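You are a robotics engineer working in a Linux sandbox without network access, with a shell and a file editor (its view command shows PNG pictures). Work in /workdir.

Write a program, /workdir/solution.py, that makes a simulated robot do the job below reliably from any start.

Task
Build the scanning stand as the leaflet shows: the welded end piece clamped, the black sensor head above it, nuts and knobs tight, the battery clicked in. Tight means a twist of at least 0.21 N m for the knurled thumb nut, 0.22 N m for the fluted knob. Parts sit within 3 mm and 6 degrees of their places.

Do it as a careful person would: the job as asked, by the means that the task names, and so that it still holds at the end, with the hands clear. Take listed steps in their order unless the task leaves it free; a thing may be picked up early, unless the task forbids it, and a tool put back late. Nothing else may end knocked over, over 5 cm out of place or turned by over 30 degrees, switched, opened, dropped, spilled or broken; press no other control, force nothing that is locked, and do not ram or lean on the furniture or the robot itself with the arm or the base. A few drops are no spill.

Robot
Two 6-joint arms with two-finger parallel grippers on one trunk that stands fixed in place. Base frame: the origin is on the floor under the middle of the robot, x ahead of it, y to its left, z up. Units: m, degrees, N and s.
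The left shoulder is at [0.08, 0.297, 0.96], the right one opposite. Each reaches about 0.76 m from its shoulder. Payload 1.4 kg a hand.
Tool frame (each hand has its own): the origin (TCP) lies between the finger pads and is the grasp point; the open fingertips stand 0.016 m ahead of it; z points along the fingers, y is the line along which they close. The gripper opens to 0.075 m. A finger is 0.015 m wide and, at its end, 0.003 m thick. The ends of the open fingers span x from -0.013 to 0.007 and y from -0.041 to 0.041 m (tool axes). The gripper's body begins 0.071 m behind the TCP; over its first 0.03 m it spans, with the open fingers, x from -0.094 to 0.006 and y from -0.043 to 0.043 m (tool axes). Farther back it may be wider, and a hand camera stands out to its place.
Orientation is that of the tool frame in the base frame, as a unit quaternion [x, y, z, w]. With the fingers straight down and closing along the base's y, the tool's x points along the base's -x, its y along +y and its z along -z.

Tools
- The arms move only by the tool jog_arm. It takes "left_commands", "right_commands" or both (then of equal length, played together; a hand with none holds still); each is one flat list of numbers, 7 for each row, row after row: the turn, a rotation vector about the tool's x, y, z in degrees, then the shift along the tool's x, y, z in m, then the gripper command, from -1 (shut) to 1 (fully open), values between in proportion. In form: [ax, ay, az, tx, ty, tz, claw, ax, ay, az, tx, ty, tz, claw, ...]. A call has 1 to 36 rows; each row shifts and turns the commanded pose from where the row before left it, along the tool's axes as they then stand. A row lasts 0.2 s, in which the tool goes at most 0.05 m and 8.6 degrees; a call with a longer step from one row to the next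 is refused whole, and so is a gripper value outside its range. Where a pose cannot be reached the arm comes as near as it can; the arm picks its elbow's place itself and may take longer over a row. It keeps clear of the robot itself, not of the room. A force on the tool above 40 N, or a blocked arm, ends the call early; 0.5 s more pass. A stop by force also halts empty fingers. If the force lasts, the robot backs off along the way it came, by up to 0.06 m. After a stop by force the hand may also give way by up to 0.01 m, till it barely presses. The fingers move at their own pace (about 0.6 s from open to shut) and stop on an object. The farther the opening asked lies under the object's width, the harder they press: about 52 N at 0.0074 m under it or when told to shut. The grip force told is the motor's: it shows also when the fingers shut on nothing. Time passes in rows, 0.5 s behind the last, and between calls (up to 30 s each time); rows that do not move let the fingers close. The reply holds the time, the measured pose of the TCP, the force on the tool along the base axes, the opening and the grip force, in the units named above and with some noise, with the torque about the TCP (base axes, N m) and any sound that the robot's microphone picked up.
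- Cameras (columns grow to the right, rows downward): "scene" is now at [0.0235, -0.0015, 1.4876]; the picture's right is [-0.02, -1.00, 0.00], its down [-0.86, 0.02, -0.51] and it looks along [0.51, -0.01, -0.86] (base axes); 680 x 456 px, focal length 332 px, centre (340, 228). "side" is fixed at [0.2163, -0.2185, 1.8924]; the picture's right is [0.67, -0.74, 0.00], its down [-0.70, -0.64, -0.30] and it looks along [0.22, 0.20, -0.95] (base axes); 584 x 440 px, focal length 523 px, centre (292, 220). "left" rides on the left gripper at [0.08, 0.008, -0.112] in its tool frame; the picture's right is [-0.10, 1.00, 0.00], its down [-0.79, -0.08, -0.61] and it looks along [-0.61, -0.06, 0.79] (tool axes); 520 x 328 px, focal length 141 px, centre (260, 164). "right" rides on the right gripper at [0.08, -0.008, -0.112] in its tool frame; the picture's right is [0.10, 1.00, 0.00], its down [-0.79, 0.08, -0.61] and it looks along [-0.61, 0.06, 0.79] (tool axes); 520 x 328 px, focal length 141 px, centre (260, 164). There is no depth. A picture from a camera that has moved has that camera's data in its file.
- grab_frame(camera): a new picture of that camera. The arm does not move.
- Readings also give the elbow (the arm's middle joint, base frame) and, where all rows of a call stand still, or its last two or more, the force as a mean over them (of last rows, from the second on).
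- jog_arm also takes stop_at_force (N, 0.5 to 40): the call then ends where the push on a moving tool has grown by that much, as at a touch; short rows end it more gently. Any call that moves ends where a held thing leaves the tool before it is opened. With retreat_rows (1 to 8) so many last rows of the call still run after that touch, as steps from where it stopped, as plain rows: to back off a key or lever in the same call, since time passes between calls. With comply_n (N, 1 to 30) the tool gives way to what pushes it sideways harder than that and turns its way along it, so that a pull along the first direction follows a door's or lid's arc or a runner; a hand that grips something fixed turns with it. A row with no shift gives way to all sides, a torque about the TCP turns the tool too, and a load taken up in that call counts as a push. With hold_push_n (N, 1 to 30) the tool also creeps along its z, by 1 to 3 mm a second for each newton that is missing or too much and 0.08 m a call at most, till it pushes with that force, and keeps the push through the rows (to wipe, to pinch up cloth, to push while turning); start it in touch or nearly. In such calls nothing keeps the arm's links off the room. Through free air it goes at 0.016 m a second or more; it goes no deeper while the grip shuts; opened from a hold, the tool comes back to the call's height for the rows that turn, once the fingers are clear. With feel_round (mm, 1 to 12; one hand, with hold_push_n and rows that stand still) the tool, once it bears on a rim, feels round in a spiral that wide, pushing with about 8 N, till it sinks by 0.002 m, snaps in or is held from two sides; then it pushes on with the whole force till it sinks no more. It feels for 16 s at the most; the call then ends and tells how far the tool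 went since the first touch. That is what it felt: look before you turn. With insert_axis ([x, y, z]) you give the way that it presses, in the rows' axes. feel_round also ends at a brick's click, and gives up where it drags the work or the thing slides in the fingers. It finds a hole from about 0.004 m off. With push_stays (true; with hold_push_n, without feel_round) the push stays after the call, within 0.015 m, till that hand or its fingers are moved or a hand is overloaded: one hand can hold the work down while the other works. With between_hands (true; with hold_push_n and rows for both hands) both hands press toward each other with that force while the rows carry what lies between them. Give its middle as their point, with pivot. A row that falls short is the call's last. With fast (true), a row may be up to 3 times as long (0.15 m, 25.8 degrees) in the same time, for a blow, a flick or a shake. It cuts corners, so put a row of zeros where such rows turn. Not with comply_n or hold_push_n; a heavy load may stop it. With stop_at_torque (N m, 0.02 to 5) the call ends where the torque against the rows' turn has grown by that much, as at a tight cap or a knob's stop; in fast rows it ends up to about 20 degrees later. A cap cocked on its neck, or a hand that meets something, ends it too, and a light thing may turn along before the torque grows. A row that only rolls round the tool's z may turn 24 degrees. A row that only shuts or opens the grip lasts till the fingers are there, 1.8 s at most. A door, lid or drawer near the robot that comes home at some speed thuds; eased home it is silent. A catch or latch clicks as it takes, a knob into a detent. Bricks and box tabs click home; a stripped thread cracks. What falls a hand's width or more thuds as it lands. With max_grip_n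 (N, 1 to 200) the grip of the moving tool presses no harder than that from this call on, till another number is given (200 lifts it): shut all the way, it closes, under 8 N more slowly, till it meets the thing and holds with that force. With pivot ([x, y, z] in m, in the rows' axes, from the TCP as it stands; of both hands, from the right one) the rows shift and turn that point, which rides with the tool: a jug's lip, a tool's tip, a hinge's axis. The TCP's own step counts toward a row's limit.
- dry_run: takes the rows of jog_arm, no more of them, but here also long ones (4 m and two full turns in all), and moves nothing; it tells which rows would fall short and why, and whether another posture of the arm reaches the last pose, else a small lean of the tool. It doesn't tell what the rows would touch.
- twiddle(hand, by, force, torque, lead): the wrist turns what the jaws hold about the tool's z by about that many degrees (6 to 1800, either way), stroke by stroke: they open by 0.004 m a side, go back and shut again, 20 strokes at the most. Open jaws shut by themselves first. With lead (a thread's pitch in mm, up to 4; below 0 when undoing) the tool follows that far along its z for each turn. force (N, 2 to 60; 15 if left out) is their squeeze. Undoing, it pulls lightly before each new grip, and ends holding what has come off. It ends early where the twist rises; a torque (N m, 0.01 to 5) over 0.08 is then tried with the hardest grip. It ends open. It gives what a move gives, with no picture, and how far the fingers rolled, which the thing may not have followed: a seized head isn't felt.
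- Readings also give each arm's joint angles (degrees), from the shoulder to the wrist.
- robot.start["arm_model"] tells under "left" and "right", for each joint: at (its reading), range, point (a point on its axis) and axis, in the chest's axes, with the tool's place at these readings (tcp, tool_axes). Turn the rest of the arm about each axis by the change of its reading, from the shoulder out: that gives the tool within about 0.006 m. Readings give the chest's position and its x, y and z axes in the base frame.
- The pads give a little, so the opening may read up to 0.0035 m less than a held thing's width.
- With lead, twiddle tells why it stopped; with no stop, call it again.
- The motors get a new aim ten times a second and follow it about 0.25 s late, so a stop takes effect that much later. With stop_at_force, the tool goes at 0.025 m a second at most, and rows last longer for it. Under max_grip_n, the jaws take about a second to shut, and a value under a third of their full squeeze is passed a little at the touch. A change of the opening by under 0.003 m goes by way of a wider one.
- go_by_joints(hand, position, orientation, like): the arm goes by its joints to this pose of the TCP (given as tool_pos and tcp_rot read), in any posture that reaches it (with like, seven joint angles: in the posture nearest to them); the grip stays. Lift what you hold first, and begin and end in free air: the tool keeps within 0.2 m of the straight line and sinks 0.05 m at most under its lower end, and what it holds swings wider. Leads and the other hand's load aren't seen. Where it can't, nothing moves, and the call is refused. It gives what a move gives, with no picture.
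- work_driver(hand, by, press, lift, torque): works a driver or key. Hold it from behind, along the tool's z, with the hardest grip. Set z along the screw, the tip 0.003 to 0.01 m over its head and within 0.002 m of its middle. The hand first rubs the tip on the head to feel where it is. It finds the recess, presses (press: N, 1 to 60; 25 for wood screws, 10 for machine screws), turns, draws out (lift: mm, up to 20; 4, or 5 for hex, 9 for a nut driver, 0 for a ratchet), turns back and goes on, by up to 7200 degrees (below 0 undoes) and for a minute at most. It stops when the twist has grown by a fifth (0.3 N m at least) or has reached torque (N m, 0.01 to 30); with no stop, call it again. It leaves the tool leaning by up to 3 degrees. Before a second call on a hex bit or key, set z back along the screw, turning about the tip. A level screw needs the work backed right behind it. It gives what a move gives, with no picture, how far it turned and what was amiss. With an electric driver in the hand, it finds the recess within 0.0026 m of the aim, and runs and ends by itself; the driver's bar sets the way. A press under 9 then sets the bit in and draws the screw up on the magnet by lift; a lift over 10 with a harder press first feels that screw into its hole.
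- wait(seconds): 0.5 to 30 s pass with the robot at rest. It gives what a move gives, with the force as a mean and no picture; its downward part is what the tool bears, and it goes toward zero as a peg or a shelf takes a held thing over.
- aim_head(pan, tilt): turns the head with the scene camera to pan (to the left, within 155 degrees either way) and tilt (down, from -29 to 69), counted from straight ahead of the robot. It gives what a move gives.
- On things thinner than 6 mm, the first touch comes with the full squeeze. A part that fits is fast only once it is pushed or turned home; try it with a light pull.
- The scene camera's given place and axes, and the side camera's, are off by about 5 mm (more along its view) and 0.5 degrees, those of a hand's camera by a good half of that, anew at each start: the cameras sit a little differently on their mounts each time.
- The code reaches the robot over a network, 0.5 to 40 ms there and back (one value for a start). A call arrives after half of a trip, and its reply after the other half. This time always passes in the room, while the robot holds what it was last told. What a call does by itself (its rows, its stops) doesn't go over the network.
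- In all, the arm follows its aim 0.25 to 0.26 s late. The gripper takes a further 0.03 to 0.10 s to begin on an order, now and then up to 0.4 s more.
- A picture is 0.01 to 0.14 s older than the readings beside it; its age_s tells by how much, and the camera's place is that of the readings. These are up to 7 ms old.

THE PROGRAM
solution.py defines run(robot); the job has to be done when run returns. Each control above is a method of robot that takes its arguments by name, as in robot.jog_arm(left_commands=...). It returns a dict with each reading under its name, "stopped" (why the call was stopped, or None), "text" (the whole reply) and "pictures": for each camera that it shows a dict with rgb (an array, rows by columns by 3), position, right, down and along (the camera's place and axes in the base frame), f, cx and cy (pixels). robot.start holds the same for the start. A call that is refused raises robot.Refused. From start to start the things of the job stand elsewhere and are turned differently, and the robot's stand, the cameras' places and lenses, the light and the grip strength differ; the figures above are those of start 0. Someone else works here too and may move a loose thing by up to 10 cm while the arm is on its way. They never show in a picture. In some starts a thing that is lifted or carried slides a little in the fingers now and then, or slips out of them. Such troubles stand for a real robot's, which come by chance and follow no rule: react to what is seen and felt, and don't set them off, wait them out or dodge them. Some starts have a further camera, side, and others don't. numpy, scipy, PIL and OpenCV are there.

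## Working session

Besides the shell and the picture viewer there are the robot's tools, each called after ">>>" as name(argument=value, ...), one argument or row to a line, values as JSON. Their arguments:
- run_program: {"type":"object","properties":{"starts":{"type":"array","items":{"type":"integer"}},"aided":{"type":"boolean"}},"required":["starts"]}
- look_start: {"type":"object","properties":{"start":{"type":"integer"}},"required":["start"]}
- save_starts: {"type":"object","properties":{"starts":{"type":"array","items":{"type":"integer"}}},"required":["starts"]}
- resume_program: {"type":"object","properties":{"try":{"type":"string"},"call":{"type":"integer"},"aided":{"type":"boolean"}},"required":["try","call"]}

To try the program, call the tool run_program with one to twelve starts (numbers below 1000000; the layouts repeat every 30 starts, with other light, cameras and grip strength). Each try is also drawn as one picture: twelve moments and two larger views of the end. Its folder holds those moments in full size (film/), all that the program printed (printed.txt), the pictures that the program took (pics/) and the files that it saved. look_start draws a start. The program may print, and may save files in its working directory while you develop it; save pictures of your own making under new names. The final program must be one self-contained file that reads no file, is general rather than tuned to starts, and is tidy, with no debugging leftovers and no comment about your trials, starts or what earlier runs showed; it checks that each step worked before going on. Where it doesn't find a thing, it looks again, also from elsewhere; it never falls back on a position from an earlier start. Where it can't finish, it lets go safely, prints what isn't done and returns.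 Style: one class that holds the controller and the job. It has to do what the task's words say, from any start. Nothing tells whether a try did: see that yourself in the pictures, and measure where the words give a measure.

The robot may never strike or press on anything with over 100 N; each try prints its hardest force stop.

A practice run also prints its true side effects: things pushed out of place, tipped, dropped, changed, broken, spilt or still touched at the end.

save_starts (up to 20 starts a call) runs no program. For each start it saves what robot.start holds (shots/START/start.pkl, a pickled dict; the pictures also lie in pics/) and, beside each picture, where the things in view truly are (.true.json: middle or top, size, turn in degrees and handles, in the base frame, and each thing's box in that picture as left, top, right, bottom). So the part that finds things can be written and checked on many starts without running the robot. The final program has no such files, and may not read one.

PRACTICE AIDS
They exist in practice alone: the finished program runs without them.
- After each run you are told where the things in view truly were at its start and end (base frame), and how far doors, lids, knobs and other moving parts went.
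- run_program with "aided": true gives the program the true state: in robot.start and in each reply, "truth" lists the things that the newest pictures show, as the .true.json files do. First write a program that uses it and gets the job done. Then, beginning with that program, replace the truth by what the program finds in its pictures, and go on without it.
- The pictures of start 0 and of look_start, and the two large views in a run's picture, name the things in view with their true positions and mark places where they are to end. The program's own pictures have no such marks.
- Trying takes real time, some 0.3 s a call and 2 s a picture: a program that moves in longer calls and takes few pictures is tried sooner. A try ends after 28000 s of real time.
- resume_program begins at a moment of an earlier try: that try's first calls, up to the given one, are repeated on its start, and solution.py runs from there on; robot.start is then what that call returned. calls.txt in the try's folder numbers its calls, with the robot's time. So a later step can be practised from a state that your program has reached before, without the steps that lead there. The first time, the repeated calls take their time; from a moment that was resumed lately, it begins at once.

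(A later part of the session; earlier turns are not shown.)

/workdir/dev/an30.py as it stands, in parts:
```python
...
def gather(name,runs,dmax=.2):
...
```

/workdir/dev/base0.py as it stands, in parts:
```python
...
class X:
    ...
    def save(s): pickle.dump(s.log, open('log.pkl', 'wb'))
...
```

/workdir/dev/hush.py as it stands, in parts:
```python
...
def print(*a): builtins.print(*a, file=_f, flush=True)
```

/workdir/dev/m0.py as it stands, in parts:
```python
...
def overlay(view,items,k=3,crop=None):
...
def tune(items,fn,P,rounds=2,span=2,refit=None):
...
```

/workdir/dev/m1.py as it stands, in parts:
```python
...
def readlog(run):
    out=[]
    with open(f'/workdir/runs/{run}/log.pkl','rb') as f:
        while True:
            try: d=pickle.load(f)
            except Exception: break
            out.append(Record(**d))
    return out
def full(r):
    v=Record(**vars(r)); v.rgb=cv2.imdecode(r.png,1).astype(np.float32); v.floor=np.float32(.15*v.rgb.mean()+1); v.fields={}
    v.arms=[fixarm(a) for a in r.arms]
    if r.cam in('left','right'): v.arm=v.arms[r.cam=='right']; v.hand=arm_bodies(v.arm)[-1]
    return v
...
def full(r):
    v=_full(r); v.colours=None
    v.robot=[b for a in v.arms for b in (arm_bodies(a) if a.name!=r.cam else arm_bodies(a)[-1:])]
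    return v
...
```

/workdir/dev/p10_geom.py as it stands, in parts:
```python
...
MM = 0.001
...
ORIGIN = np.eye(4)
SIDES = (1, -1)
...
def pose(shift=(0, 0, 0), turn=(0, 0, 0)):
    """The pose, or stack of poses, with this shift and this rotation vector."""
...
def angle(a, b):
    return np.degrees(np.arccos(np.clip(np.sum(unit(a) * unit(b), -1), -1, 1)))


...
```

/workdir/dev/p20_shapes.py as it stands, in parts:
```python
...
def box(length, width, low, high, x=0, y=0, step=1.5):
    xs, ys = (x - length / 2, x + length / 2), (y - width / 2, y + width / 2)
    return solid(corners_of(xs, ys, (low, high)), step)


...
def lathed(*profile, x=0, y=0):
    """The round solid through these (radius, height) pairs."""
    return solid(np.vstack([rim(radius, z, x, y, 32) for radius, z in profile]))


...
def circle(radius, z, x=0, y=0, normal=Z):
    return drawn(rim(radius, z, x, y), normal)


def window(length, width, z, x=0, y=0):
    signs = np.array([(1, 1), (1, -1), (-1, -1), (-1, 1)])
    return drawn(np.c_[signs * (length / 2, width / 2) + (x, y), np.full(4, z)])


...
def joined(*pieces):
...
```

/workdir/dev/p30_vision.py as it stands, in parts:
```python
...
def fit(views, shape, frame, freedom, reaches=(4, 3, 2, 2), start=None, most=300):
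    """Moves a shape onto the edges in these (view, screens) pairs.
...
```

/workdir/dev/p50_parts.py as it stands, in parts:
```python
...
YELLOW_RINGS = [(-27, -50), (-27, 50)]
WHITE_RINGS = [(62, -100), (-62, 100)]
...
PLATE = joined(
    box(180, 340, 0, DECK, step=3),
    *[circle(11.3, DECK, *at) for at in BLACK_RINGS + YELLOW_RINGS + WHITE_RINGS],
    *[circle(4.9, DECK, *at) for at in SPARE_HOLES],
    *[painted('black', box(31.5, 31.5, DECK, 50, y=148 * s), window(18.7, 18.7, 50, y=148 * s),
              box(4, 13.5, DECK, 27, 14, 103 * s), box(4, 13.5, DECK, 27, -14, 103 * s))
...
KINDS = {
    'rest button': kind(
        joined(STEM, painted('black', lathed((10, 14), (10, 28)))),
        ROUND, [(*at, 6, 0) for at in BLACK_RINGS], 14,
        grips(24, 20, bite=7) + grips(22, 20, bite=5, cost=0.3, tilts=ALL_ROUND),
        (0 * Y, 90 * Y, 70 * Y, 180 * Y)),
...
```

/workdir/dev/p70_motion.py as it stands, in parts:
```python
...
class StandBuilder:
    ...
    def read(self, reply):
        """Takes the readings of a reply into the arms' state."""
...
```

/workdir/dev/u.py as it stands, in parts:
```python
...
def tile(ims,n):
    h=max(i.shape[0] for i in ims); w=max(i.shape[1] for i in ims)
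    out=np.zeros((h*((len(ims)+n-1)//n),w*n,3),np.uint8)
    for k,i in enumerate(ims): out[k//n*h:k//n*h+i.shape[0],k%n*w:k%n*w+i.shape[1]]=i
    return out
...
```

```bash
cd /workdir/dev; cat > an31.py <<'E'
exec(open('m1.py').read())
items=[]
for run in ['014_start1','014_start8','014_start9','013_start15','013_start21','013_start24']:
    L=readlog(run)
    for k,l in enumerate(L[:32]):
        if l.cam in('left','right') and l.anchored and np.linalg.norm(l.pose[:3,3])<.3 and not any(p[2] is not None for p in getattr(l,'parts',[])):
            v=full(l); items.append((v,ORIGIN,v.robot+[(KINDS[p[0]].shape,p[1]) for p in getattr(l,'parts',[])]))
items=items[::2]; print(len(items))
def P(low,rr,bx,by,wx,wy,rh,sx,so,si,st,sy,gt,gx,gy,gl,gw,ut,uy,ur):
    D=20
    return joined(box(180,340,low-5,D,step=3),*[circle(rr,D,*at) for at in [(bx,-by),(bx,by),(-bx,0),(-bx,-by),(-bx,by),(wx,-wy),(-wx,wy)]],*[circle(rh,D,*at) for at in [(sx,0),(-sx,0),(wx,wy),(-wx,-wy)]],
     *[joined(box(so,so,D,st,y=sy*s),window(si,si,st,y=sy*s),box(gw,gl,D,gt,gx,gy*s),box(gw,gl,D,gt,-gx,gy*s)) for s in SIDES],*[lathed((ur,D),(ur,ut),y=uy*s) for s in SIDES])
FR=np.diag([MM,MM,MM,.3,.3,.3])
items=[(v,fit([(v,scr)],PLATE,fr,FR,(3,2,2,2),most=600).pose,scr) for v,fr,scr in items]
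D=20
occ=lambda: [(v,fr,scr+[(joined(*[box(28,28,D,48,y=148*s) for s in SIDES],box(176,336,2,17)),fr)]) for v,fr,scr in items]
tune(occ(),lambda low,L,W:joined(box(L,W,low-5,D,step=3)),dict(low=4,L=180,W=340),2,2)
tune(occ(),lambda rr,bx,by,wx,wy:joined(*[circle(rr,D,*at) for at in [(bx,-by),(bx,by),(-bx,0),(-bx,-by),(-bx,by),(wx,-wy),(-wx,wy)]]),dict(rr=11.3,bx=27,by=50,wx=62,wy=100),2,1.2)
tune(occ(),lambda rh,sx,wx,wy:joined(*[circle(rh,D,*at) for at in [(sx,0),(-sx,0),(wx,wy),(-wx,-wy)]]),dict(rh=4.9,sx=62,wx=62,wy=100),2,2)
tune(occ(),lambda rh:joined(*[circle(rh,D,*at) for at in YELLOW_RINGS+WHITE_RINGS]),dict(rh=4.9),2,1)
tune(items,lambda so,si,st,sy:joined(*[joined(box(so,so,D,st,y=sy*s),window(si,si,st,y=sy*s)) for s in SIDES]),dict(so=31.5,si=18.7,st=50,sy=148),2,1.5)
tune(occ(),lambda gt,gx,gy,gl,gw:joined(*[box(gw,gl,D,gt,gx*t,gy*s) for s in SIDES for t in SIDES]),dict(gt=27,gx=14,gy=103,gl=13.5,gw=4),2,1.5)
tune(occ(),lambda ut,uy,ur:joined(*[lathed((ur,D),(ur,ut),y=uy*s) for s in SIDES]),dict(ut=61,uy=84,ur=3),2,2.5)
ims=[]
for v,fr,scr in sorted(items,key=lambda i:min(np.linalg.norm(i[0].pose[:3,3]-(0,.09*s,.04)) for s in SIDES))[:6]:
    s=np.sign(v.pose[1,3]); ims.append(overlay(v,[(PLATE,fr,scr)],4,(np.array([0,.11*s,.04]),200)))
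u.save('a',u.tile(ims,3))
E
time python3 an31.py
```

```text
26
{'low': 3.88, 'L': 179.88, 'W': 340.0}
{'rr': 11.45, 'bx': 27.0, 'by': 50.0, 'wx': 61.92, 'wy': 100.08}
{'rh': 5.03, 'sx': 62.0, 'wx': 62.0, 'wy': 99.88}
{'rh': 5.15}
{'so': 31.21, 'si': 18.32, 'st': 49.81, 'sy': 148.0}
{'gt': 27.47, 'gx': 13.81, 'gy': 103.0, 'gl': 13.31, 'gw': 3.81}
{'ut': 62.41, 'uy': 83.84, 'ur': 0.34}
real	0m48.859s
user	0m48.629s
sys	0m0.444s
```

View /workdir/v/a.png

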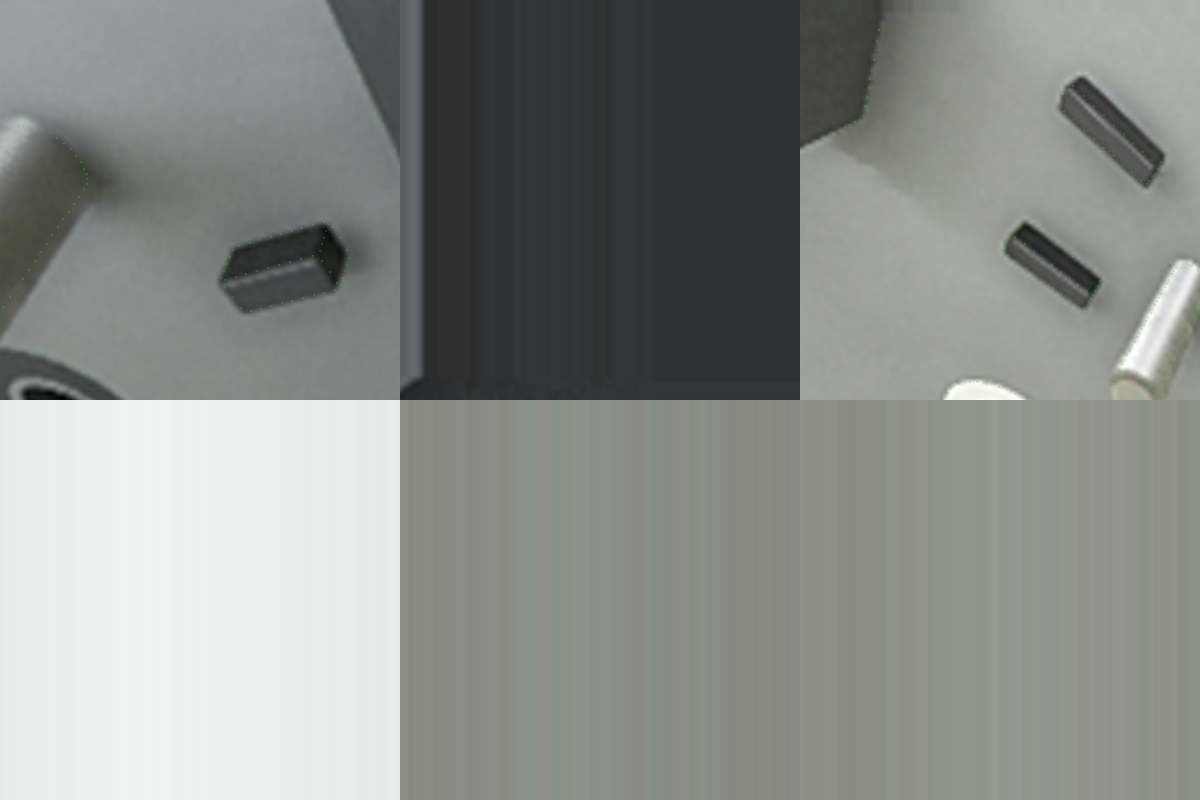

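```bash
cd /workdir/dev; python3 - <<'E'
s=open('an31.py').read(); i=s.index('tune(occ(),lambda low'); j=s.index('ims=[]')
s=s[:i]+"for u0 in (60,63,66): tune(occ(),lambda ut,ur:joined(*[lathed((ur/4+3,D),(ur/4+3,ut),y=84*s) for s in SIDES]),dict(ut=u0,ur=4),2,2.5)\n"
open('an32.py','w').write(s)
E
python3 an32.py; cat > an33.py <<'E'
from an30 import *
R=R+['010_start4','010_start19','010_start24','010_start26']
it=gather('strap clamp',R,.25)[:30]
ims=[overlay(v,[(KINDS['strap clamp'].shape,F,scr)],5,(F[:3,3]+.02*Z,150)) for v,F,scr in sorted(it,key=lambda i:np.linalg.norm(i[0].pose[:3,3]-i[1][:3,3]))[:4]]
it=gather('knurled thumb nut',R,.2)[:30]
ims+=[overlay(v,[(KINDS['knurled thumb nut'].shape,F,scr)],6,(F[:3,3]+.01*Z,150)) for v,F,scr in sorted(it,key=lambda i:np.linalg.norm(i[0].pose[:3,3]-i[1][:3,3]))[:4]]
u.save('a',u.tile(ims,4))
E
python3 an33.py
```

```text
26
{'ut': 62.04, 'ur': 2.12}
{'ut': 62.06, 'ur': 1.96}
{'ut': 63.03, 'ur': 1.81}
strap clamp 48
knurled thumb nut 49
```

View /workdir/v/a.png

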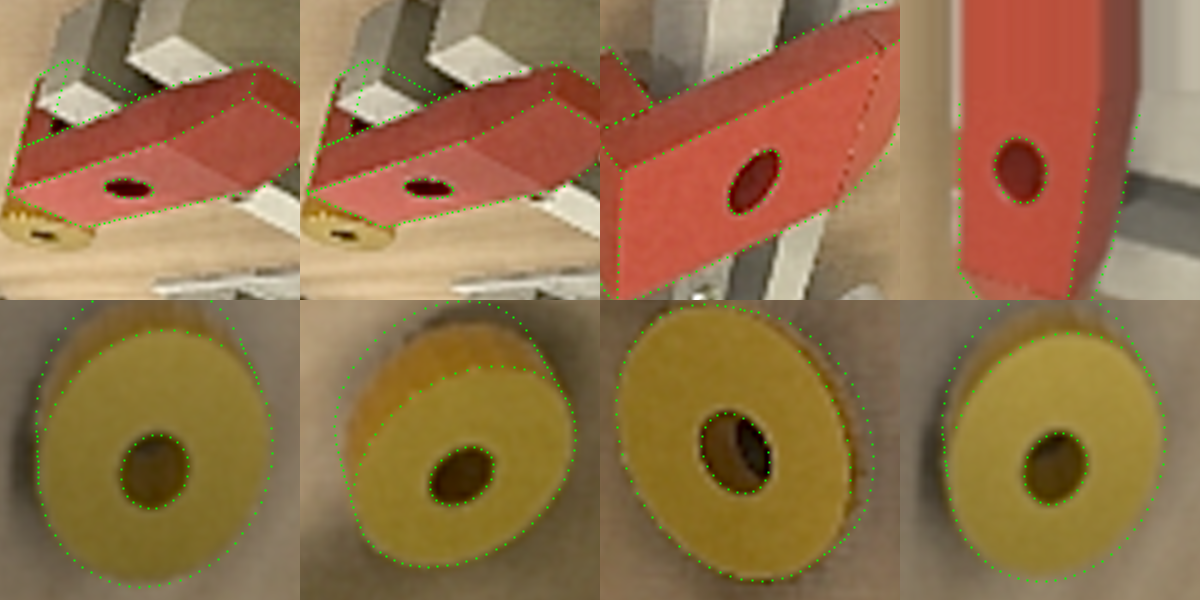

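```bash
cd /workdir/dev; cat > an33.py <<'E'
from an30 import *
R=R+['010_start4','010_start19','010_start24','010_start26']
it=gather('knurled thumb nut',R,.22)
it.sort(key=lambda i:np.linalg.norm(i[0].pose[:3,3]-i[1][:3,3])/np.sin(np.radians(angle(i[0].pose[:3,3]-i[1][:3,3],Z)))**4); it=it[:24]
f=lambda r0,h,R,rh:joined(lathed((r0,0),(r0,h)),lathed((R,h),(R,16)),circle(rh,16))
P=tune(it,f,dict(r0=8,h=6,R=13.7,rh=4),3,2.5,np.diag([MM,MM,MM,.01,.01,.01]))
u.save('a',u.tile([overlay(v,[(f(**P),F,scr)],7,(F[:3,3]+.01*Z,150)) for v,F,scr in it[:4]],4))
E
python3 an33.py
```

```text
knurled thumb nut 57
{'r0': 5.19, 'h': 5.38, 'R': 13.7, 'rh': 4.16}
```

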